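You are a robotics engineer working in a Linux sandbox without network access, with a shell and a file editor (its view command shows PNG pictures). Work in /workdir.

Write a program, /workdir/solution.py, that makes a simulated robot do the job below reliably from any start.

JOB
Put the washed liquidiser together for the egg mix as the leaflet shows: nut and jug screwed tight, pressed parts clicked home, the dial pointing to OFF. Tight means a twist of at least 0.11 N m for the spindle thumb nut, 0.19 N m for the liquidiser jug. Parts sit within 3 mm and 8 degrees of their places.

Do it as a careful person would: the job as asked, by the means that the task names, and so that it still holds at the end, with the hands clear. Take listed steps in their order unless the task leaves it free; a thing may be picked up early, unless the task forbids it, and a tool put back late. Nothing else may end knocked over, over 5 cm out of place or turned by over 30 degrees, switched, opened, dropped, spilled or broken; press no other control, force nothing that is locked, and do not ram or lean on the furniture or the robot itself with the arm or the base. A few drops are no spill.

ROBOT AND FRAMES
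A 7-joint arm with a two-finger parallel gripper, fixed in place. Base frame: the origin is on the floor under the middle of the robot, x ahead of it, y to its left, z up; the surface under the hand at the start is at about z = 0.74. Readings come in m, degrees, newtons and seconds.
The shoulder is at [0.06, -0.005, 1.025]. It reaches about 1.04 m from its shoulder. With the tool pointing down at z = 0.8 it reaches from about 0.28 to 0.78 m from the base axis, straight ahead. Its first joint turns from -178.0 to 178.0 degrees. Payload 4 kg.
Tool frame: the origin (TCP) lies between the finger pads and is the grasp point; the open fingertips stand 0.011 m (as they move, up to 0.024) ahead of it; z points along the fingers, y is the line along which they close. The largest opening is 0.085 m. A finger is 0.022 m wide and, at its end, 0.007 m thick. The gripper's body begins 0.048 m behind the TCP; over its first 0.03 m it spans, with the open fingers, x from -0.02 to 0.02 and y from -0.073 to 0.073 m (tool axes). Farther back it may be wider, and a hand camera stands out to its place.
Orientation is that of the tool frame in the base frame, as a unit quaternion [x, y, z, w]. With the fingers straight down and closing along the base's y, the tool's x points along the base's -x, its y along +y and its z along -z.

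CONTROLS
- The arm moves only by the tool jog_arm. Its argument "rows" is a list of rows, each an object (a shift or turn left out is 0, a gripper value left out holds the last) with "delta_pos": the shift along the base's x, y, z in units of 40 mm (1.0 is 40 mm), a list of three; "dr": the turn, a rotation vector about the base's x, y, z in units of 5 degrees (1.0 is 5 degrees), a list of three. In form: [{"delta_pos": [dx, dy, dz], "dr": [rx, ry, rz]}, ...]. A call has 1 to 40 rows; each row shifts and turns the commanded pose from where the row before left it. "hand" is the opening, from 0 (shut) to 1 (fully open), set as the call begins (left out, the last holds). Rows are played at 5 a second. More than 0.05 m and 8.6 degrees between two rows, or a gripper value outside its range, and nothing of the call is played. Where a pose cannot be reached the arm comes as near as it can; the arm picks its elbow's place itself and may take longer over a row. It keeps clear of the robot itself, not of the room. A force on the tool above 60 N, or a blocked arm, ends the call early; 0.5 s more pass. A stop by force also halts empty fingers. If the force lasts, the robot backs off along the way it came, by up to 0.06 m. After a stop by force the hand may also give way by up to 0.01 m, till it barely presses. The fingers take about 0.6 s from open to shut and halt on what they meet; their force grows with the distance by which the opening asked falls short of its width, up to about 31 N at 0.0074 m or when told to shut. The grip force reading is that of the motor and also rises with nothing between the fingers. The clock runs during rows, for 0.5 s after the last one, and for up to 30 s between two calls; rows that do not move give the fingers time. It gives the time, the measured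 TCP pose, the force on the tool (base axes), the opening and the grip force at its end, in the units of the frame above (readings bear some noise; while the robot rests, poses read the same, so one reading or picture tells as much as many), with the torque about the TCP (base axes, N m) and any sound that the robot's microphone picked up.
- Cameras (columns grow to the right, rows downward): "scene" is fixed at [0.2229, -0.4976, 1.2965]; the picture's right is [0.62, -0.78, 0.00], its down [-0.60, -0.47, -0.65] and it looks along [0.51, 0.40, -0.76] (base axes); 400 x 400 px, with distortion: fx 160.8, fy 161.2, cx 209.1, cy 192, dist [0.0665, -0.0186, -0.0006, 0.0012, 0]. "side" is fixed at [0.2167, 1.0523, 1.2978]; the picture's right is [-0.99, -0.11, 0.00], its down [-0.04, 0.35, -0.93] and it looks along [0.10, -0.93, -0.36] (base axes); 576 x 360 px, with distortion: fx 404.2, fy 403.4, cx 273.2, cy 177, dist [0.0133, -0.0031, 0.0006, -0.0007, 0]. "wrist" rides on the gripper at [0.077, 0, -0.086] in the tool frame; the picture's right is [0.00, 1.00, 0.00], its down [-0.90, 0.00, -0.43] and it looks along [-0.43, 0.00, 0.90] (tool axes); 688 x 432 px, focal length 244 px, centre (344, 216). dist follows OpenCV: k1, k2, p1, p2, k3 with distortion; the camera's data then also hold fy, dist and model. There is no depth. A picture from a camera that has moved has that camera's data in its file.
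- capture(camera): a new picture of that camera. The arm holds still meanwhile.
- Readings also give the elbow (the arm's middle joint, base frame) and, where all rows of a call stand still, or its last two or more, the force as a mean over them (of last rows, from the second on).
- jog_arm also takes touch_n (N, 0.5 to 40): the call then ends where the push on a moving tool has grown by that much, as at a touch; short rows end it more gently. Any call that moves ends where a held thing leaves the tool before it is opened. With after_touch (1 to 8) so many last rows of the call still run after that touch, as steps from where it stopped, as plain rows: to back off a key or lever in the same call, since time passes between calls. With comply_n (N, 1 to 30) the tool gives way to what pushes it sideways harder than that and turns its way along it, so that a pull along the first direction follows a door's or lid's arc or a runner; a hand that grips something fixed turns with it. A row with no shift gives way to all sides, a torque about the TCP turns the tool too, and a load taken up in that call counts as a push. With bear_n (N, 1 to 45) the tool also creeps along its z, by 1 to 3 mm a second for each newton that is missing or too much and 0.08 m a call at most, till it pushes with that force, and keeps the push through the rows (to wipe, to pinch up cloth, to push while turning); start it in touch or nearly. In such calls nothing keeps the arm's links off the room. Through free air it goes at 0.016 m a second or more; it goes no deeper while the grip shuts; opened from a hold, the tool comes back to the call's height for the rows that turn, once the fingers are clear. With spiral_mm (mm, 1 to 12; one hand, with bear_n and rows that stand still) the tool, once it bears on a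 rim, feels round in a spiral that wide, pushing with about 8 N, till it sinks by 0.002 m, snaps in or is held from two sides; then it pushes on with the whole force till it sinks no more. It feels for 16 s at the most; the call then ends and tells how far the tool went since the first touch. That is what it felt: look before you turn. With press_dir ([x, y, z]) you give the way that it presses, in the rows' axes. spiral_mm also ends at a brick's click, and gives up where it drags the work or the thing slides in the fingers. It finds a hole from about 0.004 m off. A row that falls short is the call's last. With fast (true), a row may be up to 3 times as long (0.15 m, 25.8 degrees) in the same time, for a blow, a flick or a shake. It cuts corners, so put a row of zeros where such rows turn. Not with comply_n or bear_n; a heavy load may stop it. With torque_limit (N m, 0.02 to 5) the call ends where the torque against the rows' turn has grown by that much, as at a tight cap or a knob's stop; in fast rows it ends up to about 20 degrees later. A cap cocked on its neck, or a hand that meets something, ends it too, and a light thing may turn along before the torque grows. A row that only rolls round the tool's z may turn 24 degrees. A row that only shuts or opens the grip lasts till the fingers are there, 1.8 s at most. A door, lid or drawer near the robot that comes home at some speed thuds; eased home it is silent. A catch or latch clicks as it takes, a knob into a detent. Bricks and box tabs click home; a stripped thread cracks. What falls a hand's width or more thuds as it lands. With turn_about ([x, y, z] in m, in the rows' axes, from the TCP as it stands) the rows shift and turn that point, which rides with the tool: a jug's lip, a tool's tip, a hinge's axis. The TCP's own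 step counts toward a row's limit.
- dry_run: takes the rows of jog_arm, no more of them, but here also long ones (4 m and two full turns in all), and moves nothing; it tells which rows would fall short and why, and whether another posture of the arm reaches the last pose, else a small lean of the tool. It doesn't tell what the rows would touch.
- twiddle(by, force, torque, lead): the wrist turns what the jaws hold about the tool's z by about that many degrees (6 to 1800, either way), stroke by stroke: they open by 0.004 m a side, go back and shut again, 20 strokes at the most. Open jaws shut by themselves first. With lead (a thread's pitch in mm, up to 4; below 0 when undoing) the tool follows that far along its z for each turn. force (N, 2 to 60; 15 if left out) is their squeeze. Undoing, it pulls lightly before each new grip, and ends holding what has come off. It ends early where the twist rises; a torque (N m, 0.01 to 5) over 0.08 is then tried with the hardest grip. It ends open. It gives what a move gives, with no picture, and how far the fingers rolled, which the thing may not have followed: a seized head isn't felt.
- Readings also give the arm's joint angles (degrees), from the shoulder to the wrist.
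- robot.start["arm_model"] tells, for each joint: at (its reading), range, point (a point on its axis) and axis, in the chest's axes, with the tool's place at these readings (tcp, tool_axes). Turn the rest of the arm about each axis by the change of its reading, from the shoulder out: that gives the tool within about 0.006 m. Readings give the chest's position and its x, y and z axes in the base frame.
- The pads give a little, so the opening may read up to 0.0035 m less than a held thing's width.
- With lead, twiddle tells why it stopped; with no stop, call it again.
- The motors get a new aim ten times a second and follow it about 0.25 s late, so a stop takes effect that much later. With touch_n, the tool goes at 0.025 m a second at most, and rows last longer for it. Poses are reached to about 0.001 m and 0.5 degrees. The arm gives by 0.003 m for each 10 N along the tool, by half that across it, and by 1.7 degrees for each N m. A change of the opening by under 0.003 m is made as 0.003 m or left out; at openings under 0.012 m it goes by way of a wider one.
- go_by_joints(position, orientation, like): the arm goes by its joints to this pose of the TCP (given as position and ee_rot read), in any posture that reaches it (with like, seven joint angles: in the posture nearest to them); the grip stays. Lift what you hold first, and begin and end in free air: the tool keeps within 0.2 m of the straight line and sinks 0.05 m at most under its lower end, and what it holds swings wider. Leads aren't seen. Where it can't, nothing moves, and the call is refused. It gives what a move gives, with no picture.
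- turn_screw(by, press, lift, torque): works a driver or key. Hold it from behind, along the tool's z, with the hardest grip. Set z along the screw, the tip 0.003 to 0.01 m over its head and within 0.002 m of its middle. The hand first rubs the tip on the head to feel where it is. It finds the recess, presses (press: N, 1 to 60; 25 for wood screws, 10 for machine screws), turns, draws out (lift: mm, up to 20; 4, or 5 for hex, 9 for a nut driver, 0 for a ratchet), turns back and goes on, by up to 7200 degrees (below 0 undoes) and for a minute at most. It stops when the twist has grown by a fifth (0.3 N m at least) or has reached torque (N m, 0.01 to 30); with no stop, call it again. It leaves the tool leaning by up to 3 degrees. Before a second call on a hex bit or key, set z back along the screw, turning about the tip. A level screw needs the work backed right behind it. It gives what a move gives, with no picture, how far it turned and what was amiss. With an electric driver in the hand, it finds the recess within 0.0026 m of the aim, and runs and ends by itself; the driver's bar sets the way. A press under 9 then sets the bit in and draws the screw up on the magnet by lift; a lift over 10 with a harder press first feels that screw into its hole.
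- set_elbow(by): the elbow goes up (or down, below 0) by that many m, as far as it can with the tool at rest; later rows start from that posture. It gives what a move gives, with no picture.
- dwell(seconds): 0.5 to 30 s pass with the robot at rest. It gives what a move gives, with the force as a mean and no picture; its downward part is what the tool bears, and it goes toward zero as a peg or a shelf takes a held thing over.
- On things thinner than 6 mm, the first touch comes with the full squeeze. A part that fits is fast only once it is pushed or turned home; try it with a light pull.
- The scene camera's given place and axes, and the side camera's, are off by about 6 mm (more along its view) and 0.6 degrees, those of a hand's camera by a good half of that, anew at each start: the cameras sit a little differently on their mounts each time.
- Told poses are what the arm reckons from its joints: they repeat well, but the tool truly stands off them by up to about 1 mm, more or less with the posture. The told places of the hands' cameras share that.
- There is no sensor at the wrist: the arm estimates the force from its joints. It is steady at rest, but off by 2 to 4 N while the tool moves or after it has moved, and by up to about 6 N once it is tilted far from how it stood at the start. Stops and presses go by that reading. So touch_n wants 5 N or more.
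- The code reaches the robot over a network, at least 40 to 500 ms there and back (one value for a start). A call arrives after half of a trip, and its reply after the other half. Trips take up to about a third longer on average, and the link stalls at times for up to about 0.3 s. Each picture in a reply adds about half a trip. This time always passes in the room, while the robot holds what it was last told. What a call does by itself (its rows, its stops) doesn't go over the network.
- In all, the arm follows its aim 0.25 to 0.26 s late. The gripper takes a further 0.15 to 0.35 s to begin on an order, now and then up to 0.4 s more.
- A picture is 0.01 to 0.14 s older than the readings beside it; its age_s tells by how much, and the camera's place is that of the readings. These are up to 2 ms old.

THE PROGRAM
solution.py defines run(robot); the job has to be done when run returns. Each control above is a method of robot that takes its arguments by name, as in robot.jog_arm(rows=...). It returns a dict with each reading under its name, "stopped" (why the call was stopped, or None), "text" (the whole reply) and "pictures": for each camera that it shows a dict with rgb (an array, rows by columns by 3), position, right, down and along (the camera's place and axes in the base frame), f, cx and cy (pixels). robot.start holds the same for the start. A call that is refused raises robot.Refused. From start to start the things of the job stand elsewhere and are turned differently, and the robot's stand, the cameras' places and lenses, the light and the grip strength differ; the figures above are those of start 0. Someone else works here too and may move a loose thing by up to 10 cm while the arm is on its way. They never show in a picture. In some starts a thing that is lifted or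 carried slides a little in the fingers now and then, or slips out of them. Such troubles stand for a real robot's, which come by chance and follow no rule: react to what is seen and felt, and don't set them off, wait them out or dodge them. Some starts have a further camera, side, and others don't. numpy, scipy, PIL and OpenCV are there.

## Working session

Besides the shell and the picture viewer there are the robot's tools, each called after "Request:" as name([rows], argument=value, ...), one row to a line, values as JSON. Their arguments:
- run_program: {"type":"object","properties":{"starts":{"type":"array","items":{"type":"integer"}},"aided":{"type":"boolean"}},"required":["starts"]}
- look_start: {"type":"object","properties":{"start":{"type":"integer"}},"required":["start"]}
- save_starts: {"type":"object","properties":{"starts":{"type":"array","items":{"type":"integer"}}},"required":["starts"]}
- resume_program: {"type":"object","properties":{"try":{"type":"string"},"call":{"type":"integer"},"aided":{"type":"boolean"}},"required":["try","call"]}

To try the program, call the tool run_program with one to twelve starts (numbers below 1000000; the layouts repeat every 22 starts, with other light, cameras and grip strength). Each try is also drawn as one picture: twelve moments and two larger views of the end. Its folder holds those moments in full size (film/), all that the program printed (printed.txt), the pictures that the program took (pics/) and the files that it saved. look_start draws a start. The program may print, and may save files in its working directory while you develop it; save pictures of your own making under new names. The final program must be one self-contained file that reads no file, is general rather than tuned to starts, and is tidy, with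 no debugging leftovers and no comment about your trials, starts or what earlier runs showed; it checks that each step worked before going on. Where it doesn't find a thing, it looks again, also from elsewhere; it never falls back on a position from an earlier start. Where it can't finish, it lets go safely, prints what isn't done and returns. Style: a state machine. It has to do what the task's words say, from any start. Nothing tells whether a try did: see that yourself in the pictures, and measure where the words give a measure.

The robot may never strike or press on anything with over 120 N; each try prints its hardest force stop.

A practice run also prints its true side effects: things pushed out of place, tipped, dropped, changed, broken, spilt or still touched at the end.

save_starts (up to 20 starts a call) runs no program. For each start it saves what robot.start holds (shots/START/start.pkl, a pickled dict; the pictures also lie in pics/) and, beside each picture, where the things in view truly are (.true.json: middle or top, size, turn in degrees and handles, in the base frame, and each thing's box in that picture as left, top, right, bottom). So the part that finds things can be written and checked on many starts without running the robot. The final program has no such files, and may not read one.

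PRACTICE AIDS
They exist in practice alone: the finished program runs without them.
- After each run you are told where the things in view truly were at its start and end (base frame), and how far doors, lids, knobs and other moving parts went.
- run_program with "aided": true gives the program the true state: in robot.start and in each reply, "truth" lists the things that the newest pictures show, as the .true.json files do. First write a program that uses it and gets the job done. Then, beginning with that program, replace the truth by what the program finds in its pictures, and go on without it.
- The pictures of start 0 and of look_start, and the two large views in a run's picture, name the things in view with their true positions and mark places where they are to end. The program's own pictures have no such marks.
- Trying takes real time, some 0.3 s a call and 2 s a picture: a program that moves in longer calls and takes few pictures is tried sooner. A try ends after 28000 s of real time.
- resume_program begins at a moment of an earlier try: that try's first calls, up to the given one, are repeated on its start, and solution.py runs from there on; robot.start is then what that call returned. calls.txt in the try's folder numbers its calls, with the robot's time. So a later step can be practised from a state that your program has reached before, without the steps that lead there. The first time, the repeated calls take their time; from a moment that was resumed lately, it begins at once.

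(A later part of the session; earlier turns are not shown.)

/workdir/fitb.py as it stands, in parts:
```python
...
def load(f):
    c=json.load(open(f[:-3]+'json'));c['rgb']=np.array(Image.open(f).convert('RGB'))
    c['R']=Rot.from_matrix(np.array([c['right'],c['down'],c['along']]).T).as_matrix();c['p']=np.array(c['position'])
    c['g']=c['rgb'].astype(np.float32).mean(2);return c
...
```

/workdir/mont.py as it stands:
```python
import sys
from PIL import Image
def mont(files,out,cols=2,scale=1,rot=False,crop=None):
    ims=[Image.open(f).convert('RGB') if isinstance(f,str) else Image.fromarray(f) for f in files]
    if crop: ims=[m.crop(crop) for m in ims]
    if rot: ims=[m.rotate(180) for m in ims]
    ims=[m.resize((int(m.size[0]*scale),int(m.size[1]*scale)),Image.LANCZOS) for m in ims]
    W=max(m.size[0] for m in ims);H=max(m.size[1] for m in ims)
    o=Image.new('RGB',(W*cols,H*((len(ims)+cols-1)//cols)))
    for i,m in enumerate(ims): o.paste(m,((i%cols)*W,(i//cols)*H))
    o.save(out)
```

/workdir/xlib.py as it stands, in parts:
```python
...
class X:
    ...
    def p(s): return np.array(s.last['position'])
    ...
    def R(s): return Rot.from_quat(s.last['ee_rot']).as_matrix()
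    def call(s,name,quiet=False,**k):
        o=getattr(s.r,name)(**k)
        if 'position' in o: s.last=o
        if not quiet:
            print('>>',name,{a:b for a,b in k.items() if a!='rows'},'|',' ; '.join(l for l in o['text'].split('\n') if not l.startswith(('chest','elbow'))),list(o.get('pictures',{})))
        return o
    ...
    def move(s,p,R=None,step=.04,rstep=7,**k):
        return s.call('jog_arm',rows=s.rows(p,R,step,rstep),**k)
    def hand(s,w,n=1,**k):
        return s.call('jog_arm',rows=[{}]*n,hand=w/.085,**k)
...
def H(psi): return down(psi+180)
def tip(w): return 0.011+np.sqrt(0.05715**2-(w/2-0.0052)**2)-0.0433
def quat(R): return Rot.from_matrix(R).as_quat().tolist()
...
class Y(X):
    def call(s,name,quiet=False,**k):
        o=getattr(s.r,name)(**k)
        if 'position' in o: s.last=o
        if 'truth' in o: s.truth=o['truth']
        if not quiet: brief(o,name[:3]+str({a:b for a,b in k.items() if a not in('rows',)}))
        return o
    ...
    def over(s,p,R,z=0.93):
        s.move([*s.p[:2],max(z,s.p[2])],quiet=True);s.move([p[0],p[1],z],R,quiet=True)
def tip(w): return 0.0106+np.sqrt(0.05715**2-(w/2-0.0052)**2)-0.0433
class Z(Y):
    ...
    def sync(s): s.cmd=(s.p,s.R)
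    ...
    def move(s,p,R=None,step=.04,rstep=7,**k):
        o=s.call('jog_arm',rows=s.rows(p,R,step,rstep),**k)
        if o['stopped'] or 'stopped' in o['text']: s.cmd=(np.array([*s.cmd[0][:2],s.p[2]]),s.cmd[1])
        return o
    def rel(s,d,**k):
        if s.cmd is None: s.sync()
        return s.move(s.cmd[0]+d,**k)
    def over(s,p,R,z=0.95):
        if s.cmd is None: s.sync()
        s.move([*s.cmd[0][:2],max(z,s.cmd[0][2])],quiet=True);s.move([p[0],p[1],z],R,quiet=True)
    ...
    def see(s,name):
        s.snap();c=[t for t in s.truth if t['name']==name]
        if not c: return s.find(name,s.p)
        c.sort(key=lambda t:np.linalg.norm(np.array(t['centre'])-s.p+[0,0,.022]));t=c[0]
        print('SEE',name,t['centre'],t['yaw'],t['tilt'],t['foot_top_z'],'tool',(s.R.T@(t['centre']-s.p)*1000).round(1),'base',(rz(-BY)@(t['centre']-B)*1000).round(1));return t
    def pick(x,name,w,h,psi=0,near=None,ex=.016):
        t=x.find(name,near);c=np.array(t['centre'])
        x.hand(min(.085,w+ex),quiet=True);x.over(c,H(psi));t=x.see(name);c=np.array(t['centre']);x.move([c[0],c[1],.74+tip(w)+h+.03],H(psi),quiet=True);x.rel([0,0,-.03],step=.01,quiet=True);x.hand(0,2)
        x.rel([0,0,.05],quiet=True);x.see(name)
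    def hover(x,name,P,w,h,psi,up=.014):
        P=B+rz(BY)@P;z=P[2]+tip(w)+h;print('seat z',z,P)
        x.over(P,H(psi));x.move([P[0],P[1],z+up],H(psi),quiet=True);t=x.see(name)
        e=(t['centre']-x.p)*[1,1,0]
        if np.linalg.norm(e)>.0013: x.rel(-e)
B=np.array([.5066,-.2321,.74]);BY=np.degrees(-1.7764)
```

```bash
cd /workdir; cat > pr.sh <<'E'
#!/bin/bash
d=${1:-$(ls -d runs/* | tail -1)}
sed -e "s/the force on the tool changed by as much as was asked; the commanded pose now lies on the row's line, as far along as the tool got/touch/" -e "s/'mean force: \[[^]]*\]'//" $d/printed.txt | cut -c1-${2:-330}
E
chmod +x pr.sh; ./pr.sh | head -48
```

```text
go_{'position': [0.45, 0, 1.05], 'orientation': [1.0, -6.123233995736766e-17, 0.0, 0.0], 'like': [0, 20, 0, 90, 0, 70, 0]} t 7.9 [0.4501, 0.0001, 1.05] F [-0.6, 0.0, 1.1] T [-0.1, -0.1, -0.17] w 0.0853 0.0 []
TRUTH rubber buffer [0.389, 0.201, 0.746] 135.0 0 [0.74, 0.753]
SEE rubber buffer [0.389, 0.201, 0.746] 135.0 0 [0.74, 0.753] tool [  1.3  -0.6 204. ] base [-400.  -203.5    6. ]
jog{'hand': 0.0} t 19.9 [0.389, 0.2008, 0.7674] F [-0.1, 0.2, 0.2] T [-0.18, -0.05, -0.04] w 0.0125 42.6 []
SEE rubber buffer [0.389, 0.201, 0.798] 135.0 0 [0.791, 0.804] tool [ 0.6 -0.5 20.2] base [-400.  -203.5   58. ]
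seat z 0.8527352124350649 [ 0.52441993 -0.25931121  0.8253    ]
SEE rubber buffer [0.524, -0.26, 0.846] 33.0 0 [0.839, 0.852] tool [ 0.1  0.1 20.1] base [ 23.8  22.7 106. ]
jog{'touch_n': 5} t 34.0 [0.5245, -0.2587, 0.8532] F [0.7, 1.2, 0.6] T [-0.09, -0.11, 0.02] w 0.0128 42.6 ["stopped in row 15: touch"]
jog{} t 36.2 [0.5245, -0.2589, 0.853] F [-0.3, 3.5, 10.1] T [-0.03, -0.07, 0.04] w 0.0128 42.4 []
jog{} t 38.4 [0.5247, -0.2582, 0.852] F [-2.5, 5.6, 17.1] T [-0.07, 0.04, -0.08] w 0.0128 42.7 ['heard: snap']
jog{} t 40.0 [0.5248, -0.2582, 0.8521] F [2.8, 2.1, -0.5] T [-0.18, -0.14, -0.08] w 0.0128 42.8 []
jog{'hand': 0.23529411764705882} t 41.8 [0.5239, -0.2593, 0.8518] F [-1.9, 0.0, 0.7] T [-0.08, -0.36, 0.04] w 0.02 0.0 []
jog{} t 43.0 [0.5236, -0.2595, 0.892] F [-1.4, -0.2, -0.1] T [-0.04, -0.18, -0.05] w 0.02 0.0 []
SEE rubber buffer [0.525, -0.259, 0.832] 33.0 0 [0.825, 0.838] tool [-0.7 -1.4 60. ] base [22.6 23.5 92. ]
TRUTH rubber buffer [0.54, -0.032, 0.746] -123.0 0 [0.74, 0.753]
SEE rubber buffer [0.54, -0.032, 0.746] -123.0 0 [0.74, 0.753] tool [ 1.000e-01 -5.000e-01  2.041e+02] base [-202.7   -8.2    6. ]
jog{'hand': 0.0} t 57.1 [0.5398, -0.0312, 0.7676] F [0.8, -0.7, -0.1] T [-0.19, 0.14, 0.06] w 0.0119 43.2 []
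SEE rubber buffer [0.54, -0.032, 0.797] -123.0 0 [0.791, 0.804] tool [ 0.1  0.6 21.3] base [-202.7   -8.2   57. ]
seat z 0.8527352124350649 [ 0.53364788 -0.21506322  0.8253    ]
SEE rubber buffer [0.534, -0.215, 0.846] -45.0 0 [0.84, 0.853] tool [ 0.  -0.3 20.6] base [-22.3  23.3 106. ]
jog{'touch_n': 5} t 70.8 [0.5342, -0.2145, 0.8533] F [-0.5, 1.5, 4.1] T [0.1, 0.08, 0.14] w 0.0128 42.4 []
jog{} t 73.0 [0.5344, -0.2145, 0.8531] F [-3.6, 2.7, 14.4] T [0.15, 0.14, 0.14] w 0.0128 42.6 []
jog{} t 75.2 [0.5339, -0.2141, 0.8521] F [-6.3, 3.4, 23.7] T [0.12, 0.21, 0.09] w 0.0128 42.4 ['heard: snap']
jog{} t 76.7 [0.5339, -0.2141, 0.8521] F [-0.4, 1.3, 4.0] T [0.03, 0.0, 0.09] w 0.0128 43.1 []
jog{'hand': 0.23529411764705882} t 78.8 [0.5339, -0.2142, 0.8521] F [0.1, -1.6, 0.2] T [0.02, 0.02, 0.12] w 0.0197 0.1 []
jog{} t 80.0 [0.534, -0.2148, 0.89] F [-0.5, -0.4, -0.5] T [-0.19, -0.09, -0.09] w 0.0197 0.1 []
SEE rubber buffer [0.534, -0.214, 0.832] -44.0 0 [0.825, 0.838] tool [ 0.6 -0.5 58. ] base [-23.3  23.1  92. ]
TRUTH rubber buffer [0.534, -0.214, 0.832] -44.0 0 [0.825, 0.838]
SEE rubber buffer [0.534, -0.214, 0.832] -44.0 0 [0.825, 0.838] tool [ -1.    0.2 118.6] base [-23.3  23.1  92. ]
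jog{'hand': 0.0} t 98.1 [0.5365, -0.2132, 0.8512] F [0.2, -2.1, 9.6] T [-0.08, 0.17, -0.06] w 0.0229 32.1 [, 'stops so far: 1, the hardest at 68 N']
SEE rubber buffer [0.534, -0.212, 0.832] -43.0 0 [0.825, 0.838] tool [-2.5  1.2 64.2] base [-25.3  22.7  92. ]
seat z 0.8527352124350649 [ 0.47967461 -0.24854942  0.8253    ]
SEE rubber buffer [0.525, -0.257, 0.832] 34.0 0 [0.825, 0.838] tool [  2.4 -45.3  36.3] base [20.6 23.1 92. ]
jog{} t 109.1 [0.4366, -0.2339, 0.867] F [0.4, -2.3, 0.8] T [0.27, 0.03, -0.01] w 0.0 32.0 ['stops so far: 1, the hardest at 68 N']
jog{'touch_n': 5} t 113.3 [0.437, -0.2335, 0.8514] F [0.2, -0.2, -0.4] T [-0.13, -0.04, -0.19] w 0.0 31.5 ['stops so far: 1, the hardest at 68 N']
jog{} t 115.4 [0.4373, -0.2336, 0.8457] F [-1.0, -1.7, 0.2] T [0.11, -0.07, -0.11] w 0.0 31.9 ['stops so far: 1, the hardest at 68 N']
jog{} t 117.6 [0.4372, -0.2337, 0.8418] F [-2.6, -0.2, 3.3] T [0.03, -0.35, -0.08] w 0.0 31.8 ['stops so far: 1, the hardest at 68 N']
jog{} t 119.2 [0.4371, -0.2335, 0.8509] F [0.8, -0.1, -1.2] T [-0.1, 0.16, -0.06] w 0.0 32.5 ['stops so far: 1, the hardest at 68 N']
jog{'hand': 0.23529411764705882} t 120.7 [0.4372, -0.2336, 0.851] F [0.8, -0.2, -1.3] T [-0.1, 0.16, -0.05] w 0.02 0.1 [, 'stops so far: 1, the hardest at 68 N']
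jog{} t 122.1 [0.4366, -0.2334, 0.891] F [0.7, 0.1, -1.2] T [-0.12, -0.04, -0.19] w 0.02 0.1 ['stops so far: 1, the hardest at 68 N']
SEE rubber buffer [0.525, -0.257, 0.832] 34.0 0 [0.825, 0.838] tool [  5.3 -90.6  60.1] base [20.6 23.1 92. ]
TRUTH rubber buffer [0.534, -0.212, 0.832] -43.0 0 [0.825, 0.838]
SEE rubber buffer [0.534, -0.212, 0.832] -43.0 0 [0.825, 0.838] tool [ -2.2  -0.  117.9] base [-25.3  22.7  92. ]
jog{'hand': 0.0} t 136.7 [0.5388, -0.211, 0.8623] F [-0.9, -0.2, 3.3] T [0.01, 0.0, -0.02] w 0.0 34.8 [, 'stops so far: 2, the hardest at 81 N', 'stopped in row 2: the held thing left the tool; the commanded pose is now the measured one']
SEE rubber buffer [0.534, -0.212, 0.832] -43.0 0 [0.825, 0.838] tool [-7.4  0.5 79.9] base [-25.3  22.7  92. ]
seat z 0.8527352124350649 [ 0.48837175 -0.20684667  0.8253    ]
SEE rubber buffer [0.534, -0.212, 0.832] -43.0 0 [0.825, 0.838] tool [ 0.  41.  66.5] base [-25.3  22.7  92. ]
jog{} t 147.2 [0.4536, -0.2012, 0.8992] F [-1.2, -1.4, -1.4] T [0.16, -0.32, -0.1] w 0.0 34.2 ['stops so far: 2, the hardest at 81 N']
```

```bash
cd /workdir; grep -n " 80\.\| 81\." runs/007_start3/calls.txt; cat >> xlib.py <<'E'
import builtins
np.set_printoptions(suppress=True)
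def print(*a,**k):
    with open('log.txt','a') as f: builtins.print(*a,file=f,**k)
E
sed -i "s/t=x.find(name,near);c=np.array(t\['centre'\])/c=np.array(near if near is not None else x.find(name)['centre'])/" xlib.py
sed -i 's#\$d/printed.txt#$(find $d -name log.txt | head -1) $d/printed.txt#' pr.sh
cat > e5.py <<'E'
def home(x):
    x.call('go_by_joints',quiet=True,position=[0.45,0,1.05],orientation=quat(H(0)),like=[0,20,0,90,0,70,0]);x.cmd=(np.array([.45,0,1.05]),H(0))
def run(robot):
    x=Z(robot);home(x)
    for near,P,off in (([.418,.33,.74],[.023,-.023],.0014),([.609,.258,.74],[-.023,-.023],.0022)):
        x.pick('rubber buffer',.013,.003,0,near);x.hover('rubber buffer',[P[0]-np.sign(P[0])*off,P[1],.0853],.013,.003,BY+(0 if P[0]>0 else 180))
        x.rel([0,0,-.016],step=.001,touch_n=5)
        if x.p[2]>.857:
            x.call('jog_arm',rows=[{}]*4,bear_n=10,spiral_mm=3);x.sync()
        x.rel([0,0,-.006],step=.001);x.rel([0,0,-.006],step=.001)
        x.rel([0,0,.011],step=.004);x.hand(.02);x.rel([0,0,.04]);x.see('rubber buffer');home(x)
    x.pick('jug collar',.072,.004,-6);x.hover('jug collar',[0,0,.0983],.072,.004,BY+180,.03)
    x.rel([0,0,-.035],step=.002,touch_n=5);x.rel([0,0,-.006],step=.001);x.rel([0,0,-.007],step=.001);x.rel([0,0,.012],step=.004);x.hand(.085);x.rel([0,0,.04]);x.see('jug collar');home(x)
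    x.pick('seal ring',.058,.003,0,[.663,.17,.74])
E
cat xlib.py e5.py > solution.py
```

```text
42:42 80.0 s jog_arm
43:43 80.5 s capture
44:44 81.2 s capture
```

Request:
resume_program(try="007_start3", call=42, aided=true)

```text
start 3: the program ran to its end; ended at 233 s after 75 calls; force stops 0; side effects: none; picture: runs/008_start3/film.png
truly, at the start (base frame, m): liquidiser base middle [0.477, -0.225, 0.798], turned -102.0 degrees; jug collar middle [0.556, 0.191, 0.765], turned 174.0 degrees; seal ring middle [0.663, 0.17, 0.744], turned -97.0 degrees; frothing disc middle [0.394, 0.091, 0.746], turned -81.0 degrees; egg beater star middle [0.721, 0.406, 0.746], turned 91.0 degrees; drive gear middle [0.611, -0.061, 0.746], turned 35.0 degrees; rubber buffer middle [0.389, 0.201, 0.746], turned 135.0 degrees; rubber buffer middle [0.609, 0.258, 0.746], turned 49.0 degrees; rubber buffer middle [0.418, 0.33, 0.746], turned 155.0 degrees; rubber buffer middle [0.54, -0.032, 0.746], turned -123.0 degrees; spindle thumb nut middle [0.684, 0.314, 0.748], turned -105.0 degrees; liquidiser jug middle [0.746, -0.275, 0.806], turned 62.0 degrees; jug lid middle [0.542, -0.417, 0.754], turned 111.0 degrees; filler stopper middle [0.616, -0.525, 0.752], turned -75.0 degrees; speed dial middle [0.654, -0.156, 0.749], turned 30.0 degrees
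truly, at the end (base frame, m): liquidiser base middle [0.477, -0.225, 0.798], turned -102.0 degrees; jug collar middle [0.507, -0.231, 0.863], turned -102.0 degrees; seal ring middle [0.728, 0.207, 0.744], turned -105.0 degrees; frothing disc middle [0.394, 0.091, 0.746], turned -81.0 degrees; egg beater star middle [0.721, 0.406, 0.746], turned 91.0 degrees; drive gear middle [0.611, -0.061, 0.746], turned 35.0 degrees; spindle thumb nut middle [0.684, 0.314, 0.748], turned -105.0 degrees; liquidiser jug middle [0.746, -0.275, 0.806], turned 62.0 degrees; jug lid middle [0.542, -0.417, 0.754], turned 111.0 degrees; filler stopper middle [0.616, -0.525, 0.752], turned -75.0 degrees; speed dial middle [0.654, -0.156, 0.749], turned 30.0 degrees; leaflet middle [0.892, 0.158, 0.873], turned -90.0 degrees
```

```bash
cd /workdir; ./pr.sh; d=$(ls -d runs/*|tail -1); ls $d; tail -2 $d/calls.txt
```

```text
SEE rubber buffer [0.418, 0.33, 0.746] 155.0 0 [0.74, 0.753] tool [  0.7  -0.3 204.2] base [-532.2 -201.5    6. ]
jog{'hand': 0.0} t 100.6 [0.4175, 0.3301, 0.7678] F [-1.2, -0.7, 1.1] T [-0.07, -0.29, 0.05] w 0.0125 42.4 []
SEE rubber buffer [0.418, 0.33, 0.797] 155.0 0 [0.791, 0.804] tool [ 0.6 -0.1 21. ] base [-532.2 -201.5   57. ]
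seat z 0.8527352124350649 [ 0.47967461 -0.24854942  0.8253    ]
SEE rubber buffer [0.479, -0.249, 0.846] 53.0 0 [0.839, 0.852] tool [-0.3  0.  20.5] base [ 22.2 -23.6 106. ]
jog{'touch_n': 5} t 115.4 [0.4796, -0.2488, 0.8539] F [0.0, -0.8, 0.1] T [-0.04, 0.02, -0.09] w 0.0128 42.7 ["stopped in row 15: touch"]
jog{} t 117.5 [0.4798, -0.249, 0.8537] F [-1.6, 0.0, 10.8] T [0.04, 0.06, -0.07] w 0.0128 42.8 []
jog{} t 119.8 [0.4799, -0.2487, 0.8529] F [-4.0, 1.1, 19.4] T [0.15, 0.24, -0.06] w 0.0128 42.8 ['heard: snap']
jog{} t 121.3 [0.4799, -0.2488, 0.8528] F [2.4, -2.2, -1.1] T [0.03, 0.09, -0.06] w 0.0128 41.8 []
jog{'hand': 0.23529411764705882} t 122.9 [0.479, -0.2487, 0.8531] F [-0.2, -0.3, 0.7] T [0.09, 0.02, 0.09] w 0.0203 0.0 []
jog{} t 124.2 [0.4789, -0.2486, 0.8937] F [0.0, -2.4, 0.3] T [0.26, 0.03, 0.04] w 0.0203 0.0 []
SEE rubber buffer [0.48, -0.249, 0.832] 54.0 0 [0.825, 0.838] tool [ 0.1 -0.9 61.7] base [ 22.  -22.6  92. ]
SEE rubber buffer [0.609, 0.258, 0.746] 49.0 0 [0.74, 0.753] tool [  0.   -0.7 203.9] base [-500.7    0.2    6. ]
jog{'hand': 0.0} t 140.2 [0.6096, 0.2578, 0.7672] F [-1.1, -1.4, 1.3] T [0.08, -0.25, -0.08] w 0.0125 42.7 []
SEE rubber buffer [0.609, 0.257, 0.797] 50.0 0 [0.791, 0.804] tool [-0.1  0.7 21. ] base [-499.7    0.4   57. ]
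seat z 0.8527352124350649 [ 0.48833092 -0.20704245  0.8253    ]
SEE rubber buffer [0.488, -0.208, 0.846] 129.0 0 [0.84, 0.853] tool [-0.1 -0.2 20.3] base [-19.8 -23.1 106. ]
jog{'touch_n': 5} t 153.2 [0.4882, -0.2079, 0.8598] F [-0.8, -0.5, -0.2] T [-0.13, -0.03, -0.03] w 0.0128 42.1 ["stopped in row 11: touch"]
jog{'bear_n': 10, 'spiral_mm': 3} t 160.5 [0.4842, -0.2115, 0.8517] F [1.0, -0.8, 1.5] T [-0.05, -0.07, 0.01] w 0.0128 42.4 [, 'the tool went since the first touch: [-0.0042, -0.0034, -0.0079]', 'stopped in row 4: it sank and bears again, or is held from two sides; the commanded pose is now the measured one']
jog{} t 162.8 [0.4843, -0.2115, 0.8516] F [-2.6, 0.5, 12.8] T [0.02, 0.03, 0.01] w 0.0128 42.7 []
jog{} t 164.9 [0.4845, -0.2116, 0.8516] F [-5.6, 1.8, 24.0] T [0.05, 0.08, 0.01] w 0.0128 42.4 []
jog{} t 166.5 [0.4846, -0.2117, 0.8517] F [-0.2, -0.5, 3.5] T [-0.03, -0.07, 0.0] w 0.0128 42.9 []
jog{'hand': 0.23529411764705882} t 168.5 [0.4843, -0.2117, 0.8509] F [0.6, 0.3, 0.3] T [-0.28, -0.11, 0.01] w 0.02 0.1 []
jog{} t 169.7 [0.4848, -0.2111, 0.8908] F [-2.3, -0.1, 0.0] T [-0.02, -0.53, -0.03] w 0.02 0.1 []
SEE rubber buffer [0.484, -0.212, 0.831] 129.0 0 [0.825, 0.838] tool [-1.  -1.  59.8] base [-15.1 -26.2  91. ]
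TRUTH jug collar [0.556, 0.191, 0.765] 174.0 0 [0.74, 0.79]
SEE jug collar [0.556, 0.191, 0.765] 174.0 0 [0.74, 0.79] tool [  0.9  -0.7 184.8] base [-424.3  -38.    25. ]
jog{'hand': 0.0} t 189.1 [0.5553, 0.1911, 0.7598] F [-1.0, 0.5, -0.6] T [-0.23, -0.15, 0.02] w 0.0719 42.4 []
SEE jug collar [0.556, 0.191, 0.815] 174.0 0 [0.79, 0.84] tool [ 0.4  0.1 -5.4] base [-424.3  -38.    75. ]
seat z 0.8577402378473559 [ 0.5066 -0.2321  0.8383]
SEE jug collar [0.506, -0.231, 0.893] -102.0 0 [0.867, 0.918] tool [ 0.3 -0.6 -5.6] base [ -1.   -0.8 153. ]
jog{'touch_n': 5} t 203.5 [0.5065, -0.2314, 0.858] F [0.1, -1.5, 2.6] T [0.1, -0.13, -0.15] w 0.0719 42.0 ["stopped in row 17: touch"]
jog{} t 205.6 [0.5065, -0.2314, 0.8579] F [-3.1, -0.1, 13.6] T [0.16, -0.09, -0.14] w 0.0719 42.6 []
jog{} t 208.1 [0.5067, -0.2315, 0.8579] F [-6.1, 1.2, 24.4] T [0.19, 0.02, -0.16] w 0.0719 42.6 []
jog{} t 209.6 [0.5068, -0.2316, 0.8579] F [-0.4, -1.3, 5.4] T [0.11, -0.16, -0.15] w 0.0719 42.7 []
jog{'hand': 1.0} t 211.2 [0.5058, -0.2313, 0.857] F [-0.8, -0.1, 1.2] T [-0.05, -0.19, -0.06] w 0.0853 0.0 []
jog{} t 212.5 [0.5057, -0.2314, 0.8974] F [-0.6, -0.9, -0.3] T [0.02, -0.06, -0.11] w 0.0853 0.1 []
SEE jug collar [0.507, -0.231, 0.863] -102.0 0 [0.838, 0.888] tool [ 0.7  1.  34.4] base [ -1.2   0.2 123. ]
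SEE seal ring [0.663, 0.17, 0.744] -97.0 0 [0.74, 0.748] tool [  0.3  -1.  206. ] base [-425.6   71.     4. ]
jog{'hand': 0.0} t 230.8 [0.6634, 0.1688, 0.7639] F [-1.7, -0.8, 2.0] T [-0.11, -0.38, -0.07] w 0.0 33.6 []
SEE seal ring [0.728, 0.207, 0.744] -105.0 0 [0.74, 0.748] tool [ 64.7 -37.1  68.9] base [-475.1  127.1    4. ]
calls.txt
film
film.png
log.txt
pics
printed.txt
s001.pkl
s002.pkl
s003.pkl
s004.pkl
s005.pkl
s006.pkl
s007.pkl
s008.pkl
s009.pkl
s010.pkl
s011.pkl
s012.pkl
s013.pkl
s014.pkl
solution.py
116 232.3 s jog_arm
117 232.7 s capture
```

```bash
cd /workdir
cat >> xlib.py <<'E'
def home(x):
    x.call('go_by_joints',quiet=True,position=[0.45,0,1.05],orientation=quat(H(0)),like=[0,20,0,90,0,70,0]);x.cmd=(np.array([.45,0,1.05]),H(0))
E
cat > e5.py <<'E'
def run(robot):
    x=Z(robot)
    c=np.array([.728,.207,.74]);x.hand(.075);x.over(c,H(0),.85);x.move([.728,.207,.74+tip(.056)+.004],H(0))
    for w in (.057,.054,.050,.046): x.hand(w,2);x.see('seal ring')
    x.hand(.075);x.rel([0,0,.03]);t=x.see('seal ring');c=np.array(t['centre'])
    x.hand(.012);x.move([c[0],c[1],x.p[2]]);x.move([c[0],c[1],.74+tip(.02)+.002])
    for w in (.024,.027,.030): x.hand(w,2);x.see('seal ring')
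    x.rel([0,0,.05]);x.see('seal ring')
    x.hover('seal ring',[0,0,.0983+.004],.027,.002,BY+90,.055)
    x.rel([0,0,-.06],step=.002,touch_n=5);x.see('seal ring');x.rel([0,0,-.006],step=.001);x.rel([0,0,-.007],step=.001);x.rel([0,0,.012],step=.004);x.hand(.019);x.rel([0,0,.06]);x.see('seal ring')
E
cat xlib.py e5.py > solution.py; cat > sv.py <<'E'
import sys,glob,pickle
from mont import *
d=sorted(glob.glob('runs/*'))[-1]
f=sorted(glob.glob(d+'/s0*.pkl'))
a=eval(sys.argv[1]) if len(sys.argv)>1 else {}
if 'ids' in a: f=[f[i] for i in a.pop('ids')]
k=dict(cols=5,scale=1.3,rot=True,crop=(234,170,474,350));k.update(a)
mont([pickle.load(open(x,'rb'))['pictures']['wrist']['rgb'] for x in f],'v/a.png',**k)
E
```

```text
(no output)
```

Request:
resume_program(try="008_start3", call=117, aided=true)

```text
start 3: the program ran to its end; ended at 293 s after 38 calls; force stops 0; side effects: none; picture: runs/009_start3/film.png
truly, at the start (base frame, m): liquidiser base middle [0.477, -0.225, 0.798], turned -102.0 degrees; jug collar middle [0.556, 0.191, 0.765], turned 174.0 degrees; seal ring middle [0.663, 0.17, 0.744], turned -97.0 degrees; frothing disc middle [0.394, 0.091, 0.746], turned -81.0 degrees; egg beater star middle [0.721, 0.406, 0.746], turned 91.0 degrees; drive gear middle [0.611, -0.061, 0.746], turned 35.0 degrees; rubber buffer middle [0.389, 0.201, 0.746], turned 135.0 degrees; rubber buffer middle [0.609, 0.258, 0.746], turned 49.0 degrees; rubber buffer middle [0.418, 0.33, 0.746], turned 155.0 degrees; rubber buffer middle [0.54, -0.032, 0.746], turned -123.0 degrees; spindle thumb nut middle [0.684, 0.314, 0.748], turned -105.0 degrees; liquidiser jug middle [0.746, -0.275, 0.806], turned 62.0 degrees; jug lid middle [0.542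, -0.417, 0.754], turned 111.0 degrees; filler stopper middle [0.616, -0.525, 0.752], turned -75.0 degrees; speed dial middle [0.654, -0.156, 0.749], turned 30.0 degrees
truly, at the end (base frame, m): liquidiser base middle [0.477, -0.225, 0.798], turned -102.0 degrees; jug collar middle [0.507, -0.232, 0.863], turned -102.0 degrees; seal ring middle [0.507, -0.232, 0.847], turned -114.0 degrees; frothing disc middle [0.394, 0.091, 0.746], turned -81.0 degrees; egg beater star middle [0.721, 0.406, 0.746], turned 91.0 degrees; drive gear middle [0.611, -0.061, 0.746], turned 35.0 degrees; rubber buffer middle [0.525, -0.259, 0.832], turned 33.0 degrees; rubber buffer middle [0.534, -0.214, 0.832], turned -44.0 degrees; spindle thumb nut middle [0.684, 0.314, 0.748], turned -105.0 degrees; liquidiser jug middle [0.746, -0.275, 0.806], turned 62.0 degrees; jug lid middle [0.542, -0.417, 0.754], turned 111.0 degrees; filler stopper middle [0.616, -0.525, 0.752], turned -75.0 degrees; speed dial middle [0.654, -0.156, 0.749], turned 30.0 degrees
```

```bash
cd /workdir; ./pr.sh; python3 sv.py
```

```text
jog{'hand': 0.8823529411764705} t 234.8 [0.6628, 0.1695, 0.8123] F [-0.4, 0.6, -0.2] T [-0.37, -0.17, -0.16] w 0.0748 0.0 []
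jog{} t 239.3 [0.7282, 0.2072, 0.7636] F [0.2, -0.2, -1.4] T [-0.1, -0.03, -0.2] w 0.0748 0.0 []
jog{'hand': 0.6705882352941176} t 241.1 [0.7282, 0.2073, 0.7635] F [0.3, -0.1, -1.0] T [-0.07, -0.01, -0.18] w 0.0571 0.4 []
SEE seal ring [0.728, 0.207, 0.744] -105.0 0 [0.74, 0.748] tool [-0.1  0.3 19.5] base [-475.1  127.1    4. ]
jog{'hand': 0.6352941176470588} t 243.6 [0.7283, 0.2073, 0.7638] F [-0.1, 0.1, 0.0] T [-0.12, -0.19, -0.2] w 0.0536 1.4 []
SEE seal ring [0.728, 0.207, 0.744] -104.0 0 [0.74, 0.748] tool [-0.2  0.3 19.8] base [-475.1  127.1    4. ]
jog{'hand': 0.5882352941176471} t 245.9 [0.7282, 0.2072, 0.7639] F [-0.6, -1.0, 0.8] T [0.11, -0.17, -0.1] w 0.0487 1.8 []
SEE seal ring [0.728, 0.207, 0.744] -103.0 0 [0.74, 0.748] tool [-0.1  0.2 19.9] base [-475.1  127.1    4. ]
jog{'hand': 0.5411764705882353} t 248.4 [0.7279, 0.2071, 0.7645] F [-1.1, -0.9, 0.9] T [0.04, -0.26, -0.11] w 0.0452 1.9 []
SEE seal ring [0.728, 0.207, 0.744] -102.0 0 [0.74, 0.748] tool [ 0.2  0.1 20.5] base [-475.1  127.1    4. ]
jog{'hand': 0.8823529411764705} t 250.8 [0.7278, 0.2073, 0.7636] F [-0.1, -0.8, -0.1] T [-0.05, -0.01, -0.09] w 0.0751 0.1 []
jog{} t 251.9 [0.7277, 0.2069, 0.7929] F [-1.6, -0.2, -0.3] T [-0.05, -0.23, -0.1] w 0.0751 0.1 []
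SEE seal ring [0.728, 0.207, 0.744] -102.0 0 [0.74, 0.748] tool [ 0.6 -0.1 48.9] base [-475.1  127.1    4. ]
jog{'hand': 0.1411764705882353} t 254.6 [0.728, 0.207, 0.7935] F [-0.5, -0.5, 1.7] T [0.02, -0.11, -0.06] w 0.0116 0.1 []
jog{} t 255.8 [0.728, 0.207, 0.7935] F [-0.5, -0.5, 1.7] T [0.01, -0.11, -0.06] w 0.0116 0.1 []
jog{} t 257.1 [0.7278, 0.2067, 0.7661] F [-0.2, -0.8, 0.4] T [0.11, -0.04, 0.05] w 0.0116 0.0 []
jog{'hand': 0.2823529411764706} t 258.9 [0.7282, 0.2068, 0.766] F [0.4, -1.3, 0.2] T [0.14, 0.07, 0.0] w 0.0244 0.1 []
SEE seal ring [0.728, 0.206, 0.744] -102.0 0 [0.74, 0.748] tool [-0.1  0.8 22. ] base [-474.1  127.3    4. ]
jog{'hand': 0.3176470588235294} t 261.0 [0.7282, 0.2068, 0.7659] F [0.2, -1.2, 0.0] T [0.13, 0.05, -0.01] w 0.0273 0.0 []
SEE seal ring [0.728, 0.207, 0.744] -102.0 0 [0.74, 0.748] tool [-0.1 -0.2 21.9] base [-475.1  127.1    4. ]
jog{'hand': 0.3529411764705882} t 263.1 [0.7282, 0.2068, 0.766] F [0.2, -1.3, 0.0] T [0.15, 0.06, 0.01] w 0.0299 0.0 []
SEE seal ring [0.728, 0.207, 0.744] -102.0 0 [0.74, 0.749] tool [-0.1 -0.2 22. ] base [-475.1  127.1    4. ]
jog{} t 265.4 [0.728, 0.2069, 0.8165] F [-0.5, -3.0, 0.9] T [0.46, -0.13, 0.01] w 0.0299 0.1 []
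SEE seal ring [0.728, 0.207, 0.795] -102.0 0 [0.791, 0.799] tool [ 0.1 -0.1 21.5] base [-475.1  127.1   55. ]
seat z 0.8681440757285853 [ 0.5066 -0.2321  0.8423]
SEE seal ring [0.506, -0.233, 0.901] -114.0 0 [0.897, 0.905] tool [-0.5  0.4 22.4] base [  1.   -0.4 161. ]
jog{'touch_n': 5} t 281.9 [0.5065, -0.2326, 0.8689] F [-0.3, -0.6, 2.2] T [-0.08, 0.0, -0.08] w 0.0299 0.1 ["stopped in row 30: touch"]
SEE seal ring [0.507, -0.232, 0.847] -114.0 0 [0.843, 0.851] tool [ 0.5 -0.7 21.9] base [ -0.2   0.4 107. ]
jog{} t 284.8 [0.5067, -0.2327, 0.8687] F [-3.0, 0.3, 12.4] T [-0.02, 0.02, -0.09] w 0.0304 0.1 []
jog{} t 287.2 [0.5069, -0.2329, 0.8686] F [-6.7, 1.6, 24.9] T [0.07, 0.09, -0.09] w 0.0307 0.6 []
jog{} t 288.8 [0.5075, -0.2329, 0.8687] F [-0.5, -0.5, 3.8] T [-0.04, -0.03, -0.08] w 0.0304 0.1 []
jog{'hand': 0.22352941176470587} t 290.3 [0.5078, -0.2327, 0.8691] F [0.5, 0.3, 2.9] T [-0.15, 0.04, -0.01] w 0.0191 0.1 []
jog{} t 291.7 [0.5067, -0.2326, 0.9276] F [0.4, -0.4, -0.2] T [-0.1, 0.07, 0.14] w 0.0191 0.1 []
SEE seal ring [0.507, -0.232, 0.847] -114.0 0 [0.843, 0.851] tool [ 0.2 -0.6 80.6] base [ -0.2   0.4 107. ]
```

View /workdir/v/a.png

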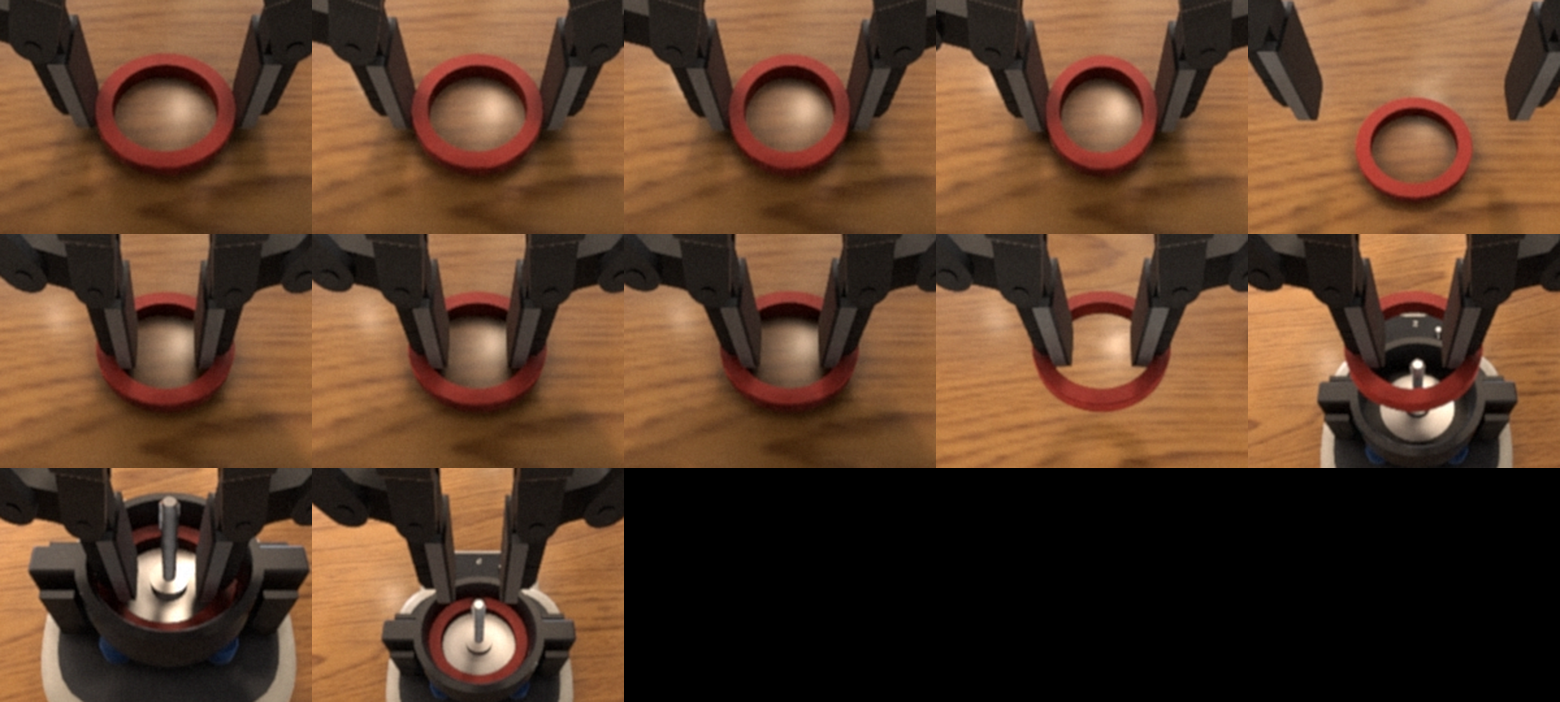

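```bash
cd /workdir; tail -1 runs/009_start3/calls.txt
cat >> xlib.py <<'E'
def tilted(c,th,psi):
    az=np.arctan2(c[1],c[0]-.06);return Rot.from_rotvec(np.radians(-th)*np.array([-np.sin(az),np.cos(az),0])).as_matrix()@H(np.degrees(az)+psi)
E
cat > e5.py <<'E'
def run(robot):
    x=Z(robot)
    x.hand(.037);x.move([B[0],B[1],.851+tip(.037)+.015],H(BY+90))
    x.rel([0,0,-.02],step=.002,touch_n=5);x.see('seal ring');x.rel([0,0,-.006],step=.001);x.rel([0,0,-.009],step=.001);x.rel([0,0,.06]);x.see('seal ring')
    x.over([.45,0],H(0))
    x.pick('frothing disc',.016,.005,0,[.394,.091,.74]);x.hover('frothing disc',[0,0,.0983+.012],.016,.005,BY+90,.043)
    x.rel([0,0,-.05],step=.002,touch_n=5);x.rel([0,0,-.006],step=.001);x.rel([0,0,-.007],step=.001);x.rel([0,0,.012],step=.004);x.hand(.023);x.rel([0,0,.06]);x.see('frothing disc')
    c=np.array([.721,.406,.74]);R=tilted(c,15,0);x.hand(.032);x.over(c,R);x.move(c+[0,0,.07],R);t=x.see('egg beater star');c=np.array([*t['centre'][:2],.74])
    x.move(c+[0,0,.008]-R[:,2]*tip(.016),R,touch_n=6,step=.005);x.hand(0,2);x.see('egg beater star');z=x.p[2];x.rel([0,0,.03]);x.rel([-.2,-.02,0]);x.rel([0,0,-.031],touch_n=5,step=.003);x.hand(.03);x.rel([0,0,.04]);t=x.see('egg beater star')
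    x.pick('egg beater star',.016,.008,0,t['centre']);x.hover('egg beater star',[0,0,.0983+.025],.016,.008,BY+90,.03)
    x.rel([0,0,-.035],step=.002,touch_n=5);x.rel([0,0,-.006],step=.001);x.rel([0,0,-.007],step=.001);x.rel([0,0,.012],step=.004);x.hand(.023);x.rel([0,0,.06]);x.see('egg beater star')
    x.pick('spindle thumb nut',.02,.003,0,[.684,.314,.74]);x.hover('spindle thumb nut',[0,0,.0983+.038],.02,.003,BY+90,.018)
    x.rel([0,0,-.02],step=.001,touch_n=5);x.see('spindle thumb nut')
E
cat xlib.py e5.py > solution.py
```

```text
155 292.1 s capture
```

Request:
resume_program(try="009_start3", call=155, aided=true)

```text
start 3: the program ran to its end; ended at 436 s after 79 calls; force stops 0; side effects: jb nut is still touched; picture: runs/010_start3/film.png
truly, at the start (base frame, m): liquidiser base middle [0.477, -0.225, 0.798], turned -102.0 degrees; jug collar middle [0.556, 0.191, 0.765], turned 174.0 degrees; seal ring middle [0.663, 0.17, 0.744], turned -97.0 degrees; frothing disc middle [0.394, 0.091, 0.746], turned -81.0 degrees; egg beater star middle [0.721, 0.406, 0.746], turned 91.0 degrees; drive gear middle [0.611, -0.061, 0.746], turned 35.0 degrees; rubber buffer middle [0.389, 0.201, 0.746], turned 135.0 degrees; rubber buffer middle [0.609, 0.258, 0.746], turned 49.0 degrees; rubber buffer middle [0.418, 0.33, 0.746], turned 155.0 degrees; rubber buffer middle [0.54, -0.032, 0.746], turned -123.0 degrees; spindle thumb nut middle [0.684, 0.314, 0.748], turned -105.0 degrees; liquidiser jug middle [0.746, -0.275, 0.806], turned 62.0 degrees; jug lid middle [0.542, -0.417, 0.754], turned 111.0 degrees; filler stopper middle [0.616, -0.525, 0.752], turned -75.0 degrees; speed dial middle [0.654, -0.156, 0.749], turned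 30.0 degrees
truly, at the end (base frame, m): liquidiser base middle [0.477, -0.225, 0.798], turned -102.0 degrees; jug collar middle [0.507, -0.232, 0.863], turned -102.0 degrees; seal ring middle [0.507, -0.232, 0.847], turned -114.0 degrees; frothing disc middle [0.507, -0.232, 0.857], turned -92.0 degrees; egg beater star middle [0.507, -0.232, 0.87], turned 80.0 degrees; drive gear middle [0.611, -0.061, 0.746], turned 35.0 degrees; rubber buffer middle [0.525, -0.259, 0.832], turned 33.0 degrees; rubber buffer middle [0.534, -0.214, 0.832], turned -44.0 degrees; spindle thumb nut middle [0.507, -0.232, 0.891], turned -117.0 degrees; liquidiser jug middle [0.746, -0.275, 0.806], turned 62.0 degrees; jug lid middle [0.542, -0.417, 0.754], turned 111.0 degrees; filler stopper middle [0.616, -0.525, 0.752], turned -75.0 degrees; speed dial middle [0.654, -0.156, 0.749], turned 30.0 degrees
```

```bash
cd /workdir; ./pr.sh; python3 sv.py; d=$(ls -d runs/*|tail -1); tail -1 $d/calls.txt
```

```text
jog{'hand': 0.4352941176470588} t 293.9 [0.5069, -0.2323, 0.9279] F [0.6, -0.2, -0.2] T [-0.08, 0.01, 0.17] w 0.0371 0.0 []
jog{} t 295.1 [0.507, -0.2317, 0.8896] F [-2.2, 0.4, 2.2] T [-0.15, -0.37, -0.16] w 0.0371 0.1 []
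jog{'touch_n': 5} t 297.8 [0.5071, -0.2317, 0.8773] F [-0.1, -0.4, 2.4] T [-0.02, -0.06, -0.08] w 0.0371 0.1 ["stopped in row 9: touch"]
SEE seal ring [0.507, -0.232, 0.847] -114.0 0 [0.843, 0.851] tool [ 0.   0.3 30.3] base [ -0.2   0.4 107. ]
jog{} t 300.7 [0.5074, -0.2322, 0.8766] F [-3.0, 0.4, 11.4] T [-0.04, -0.1, -0.09] w 0.0371 0.1 []
jog{} t 303.5 [0.5075, -0.2324, 0.8736] F [-3.9, 1.2, 21.0] T [0.05, -0.04, 0.06] w 0.0377 0.2 []
jog{} t 304.8 [0.5061, -0.2325, 0.9227] F [0.0, -1.3, 1.0] T [0.11, -0.11, -0.06] w 0.0371 0.1 []
SEE seal ring [0.507, -0.232, 0.847] -114.0 0 [0.843, 0.851] tool [ 0.8 -0.7 75.7] base [ -0.2   0.4 107. ]
SEE frothing disc [0.394, 0.091, 0.746] -81.0 0 [0.74, 0.753] tool [ -0.   -0.9 203.6] base [-293.3 -176.2    6. ]
jog{'hand': 0.0} t 319.2 [0.394, 0.0908, 0.7688] F [-0.4, -0.7, 0.5] T [0.03, -0.22, -0.02] w 0.0157 42.8 []
SEE frothing disc [0.394, 0.091, 0.797] -81.0 0 [0.79, 0.803] tool [-0.4 -0.  22.8] base [-293.3 -176.2   57. ]
seat z 0.8796813673627393 [ 0.5066 -0.2321  0.8503]
SEE frothing disc [0.506, -0.232, 0.9] -92.0 0 [0.894, 0.907] tool [-0.5 -0.4 22.6] base [  0.   -0.6 160. ]
jog{'touch_n': 5} t 333.8 [0.5071, -0.2322, 0.8792] F [-0.5, -0.4, 1.5] T [-0.05, -0.2, -0.11] w 0.0157 42.9 ["stopped in row 24: touch"]
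jog{} t 336.0 [0.5072, -0.2321, 0.8791] F [-3.4, 0.8, 12.4] T [-0.02, -0.13, -0.12] w 0.0157 42.7 []
jog{} t 338.4 [0.5073, -0.2321, 0.8791] F [-5.2, 1.5, 24.1] T [0.01, -0.08, -0.17] w 0.0157 42.6 []
jog{} t 339.9 [0.507, -0.2321, 0.8791] F [0.3, -0.6, 3.1] T [-0.07, -0.23, -0.14] w 0.0157 43.1 []
jog{'hand': 0.27058823529411763} t 341.8 [0.507, -0.2323, 0.8781] F [-0.3, -1.1, 0.0] T [0.04, -0.17, 0.0] w 0.0235 0.0 []
jog{} t 343.3 [0.5067, -0.2315, 0.9382] F [-0.2, -0.7, 1.0] T [-0.11, -0.1, -0.14] w 0.0235 0.0 []
SEE frothing disc [0.506, -0.232, 0.857] -92.0 0 [0.85, 0.863] tool [-0.4  0.5 81.2] base [  0.   -0.6 117. ]
jog{'hand': 0.3764705882352941} t 345.6 [0.5066, -0.2316, 0.9377] F [0.0, -0.8, 1.1] T [-0.1, -0.08, -0.14] w 0.0325 0.0 []
jog{} t 353.1 [0.7215, 0.4054, 0.8105] F [-0.2, -0.9, 1.2] T [-0.1, 0.02, -0.05] w 0.0325 0.2 []
SEE egg beater star [0.721, 0.406, 0.746] 91.0 0 [0.74, 0.753] tool [-16.7  -0.8  62.3] base [-668.4   79.6    6. ]
jog{'touch_n': 6} t 356.4 [0.7155, 0.4022, 0.7711] F [-1.4, 0.4, 1.1] T [-0.21, -0.25, -0.07] w 0.0325 0.1 []
jog{'hand': 0.0} t 358.2 [0.7154, 0.4022, 0.7714] F [-1.9, -0.4, 1.4] T [-0.13, -0.29, -0.14] w 0.0157 42.7 []
SEE egg beater star [0.721, 0.406, 0.747] 91.0 0 [0.74, 0.753] tool [ 0.3 -0.3 25.3] base [-668.4   79.6    7. ]
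jog{} t 360.1 [0.7159, 0.4026, 0.8021] F [-0.4, -0.7, 0.9] T [-0.06, -0.16, -0.12] w 0.0157 42.5 []
jog{} t 362.2 [0.5156, 0.3821, 0.802] F [-0.7, -1.8, 1.0] T [0.22, -0.05, -0.04] w 0.0157 43.4 []
jog{'touch_n': 5} t 365.4 [0.5157, 0.3827, 0.7712] F [0.0, -0.1, 2.7] T [-0.06, 0.02, -0.05] w 0.0151 42.9 []
jog{'hand': 0.3529411764705882} t 366.9 [0.5151, 0.3819, 0.7701] F [-1.1, 0.7, 1.0] T [-0.2, -0.14, -0.16] w 0.0299 0.0 []
jog{} t 368.1 [0.5153, 0.3823, 0.8108] F [-1.0, -0.8, 0.7] T [-0.06, -0.15, -0.07] w 0.0299 0.1 []
SEE egg beater star [0.522, 0.386, 0.746] 91.0 0 [0.74, 0.753] tool [-9.2  0.5 64.6] base [-608.2 -111.1    6. ]
SEE egg beater star [0.522, 0.386, 0.746] 91.0 0 [0.74, 0.753] tool [  1.5   0.8 203.7] base [-608.2 -111.1    6. ]
jog{'hand': 0.0} t 380.4 [0.5221, 0.3859, 0.7725] F [-1.4, -1.6, 0.6] T [0.26, -0.41, 0.02] w 0.0159 42.4 []
SEE egg beater star [0.522, 0.386, 0.797] 91.0 0 [0.79, 0.803] tool [ 0.1 -0.2 25.7] base [-608.2 -111.1   57. ]
seat z 0.8956813673627393 [ 0.5066 -0.2321  0.8633]
SEE egg beater star [0.506, -0.231, 0.9] 80.0 0 [0.893, 0.907] tool [-0.4 -0.6 26.3] base [ -1.   -0.8 160. ]
jog{'touch_n': 5} t 395.0 [0.5062, -0.2313, 0.8958] F [-0.3, -0.8, 1.8] T [-0.03, -0.16, 0.17] w 0.0159 42.5 ["stopped in row 18: touch"]
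jog{} t 397.1 [0.5063, -0.2314, 0.8958] F [-2.9, 0.1, 12.4] T [0.04, -0.06, 0.15] w 0.0159 42.8 []
jog{} t 399.5 [0.5066, -0.2315, 0.8957] F [-6.0, 1.3, 24.6] T [0.1, 0.02, 0.15] w 0.0159 42.5 []
jog{} t 401.1 [0.5064, -0.2314, 0.8958] F [0.6, -0.9, 3.6] T [-0.15, -0.24, 0.08] w 0.0159 41.9 []
jog{'hand': 0.27058823529411763} t 402.6 [0.5062, -0.2316, 0.8944] F [-1.4, 0.1, 0.8] T [-0.33, -0.29, 0.09] w 0.0229 0.1 []
jog{} t 404.2 [0.5051, -0.232, 0.9551] F [1.1, -1.4, 0.2] T [-0.07, 0.07, -0.09] w 0.0229 0.1 []
SEE egg beater star [0.506, -0.232, 0.87] 80.0 0 [0.863, 0.876] tool [ 0.7 -0.2 85.1] base [  0.   -0.6 130. ]
SEE spindle thumb nut [0.684, 0.314, 0.748] -105.0 0 [0.74, 0.757] tool [  1.    0.5 201.6] base [-570.8   62.2    8. ]
jog{'hand': 0.0} t 418.6 [0.683, 0.3142, 0.7675] F [-1.5, -0.2, 1.7] T [-0.07, -0.37, -0.05] w 0.0197 43.1 []
SEE spindle thumb nut [0.684, 0.314, 0.799] -105.0 1 [0.79, 0.807] tool [ 0.5 -0.2 18.8] base [-570.8   62.2   59. ]
seat z 0.9035480684483679 [ 0.5066 -0.2321  0.8763]
SEE spindle thumb nut [0.507, -0.232, 0.903] -117.0 1 [0.894, 0.911] tool [ 0.2 -0.3 18.5] base [ -0.2   0.4 163. ]
jog{'touch_n': 5} t 434.8 [0.5063, -0.2315, 0.9094] F [0.0, 0.3, 0.2] T [-0.09, -0.15, 0.03] w 0.0197 42.2 ["stopped in row 17: touch"]
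SEE spindle thumb nut [0.507, -0.232, 0.891] -117.0 0 [0.882, 0.899] tool [ 0.8  0.3 18.4] base [ -0.2   0.4 151. ]
234 435.3 s capture
```

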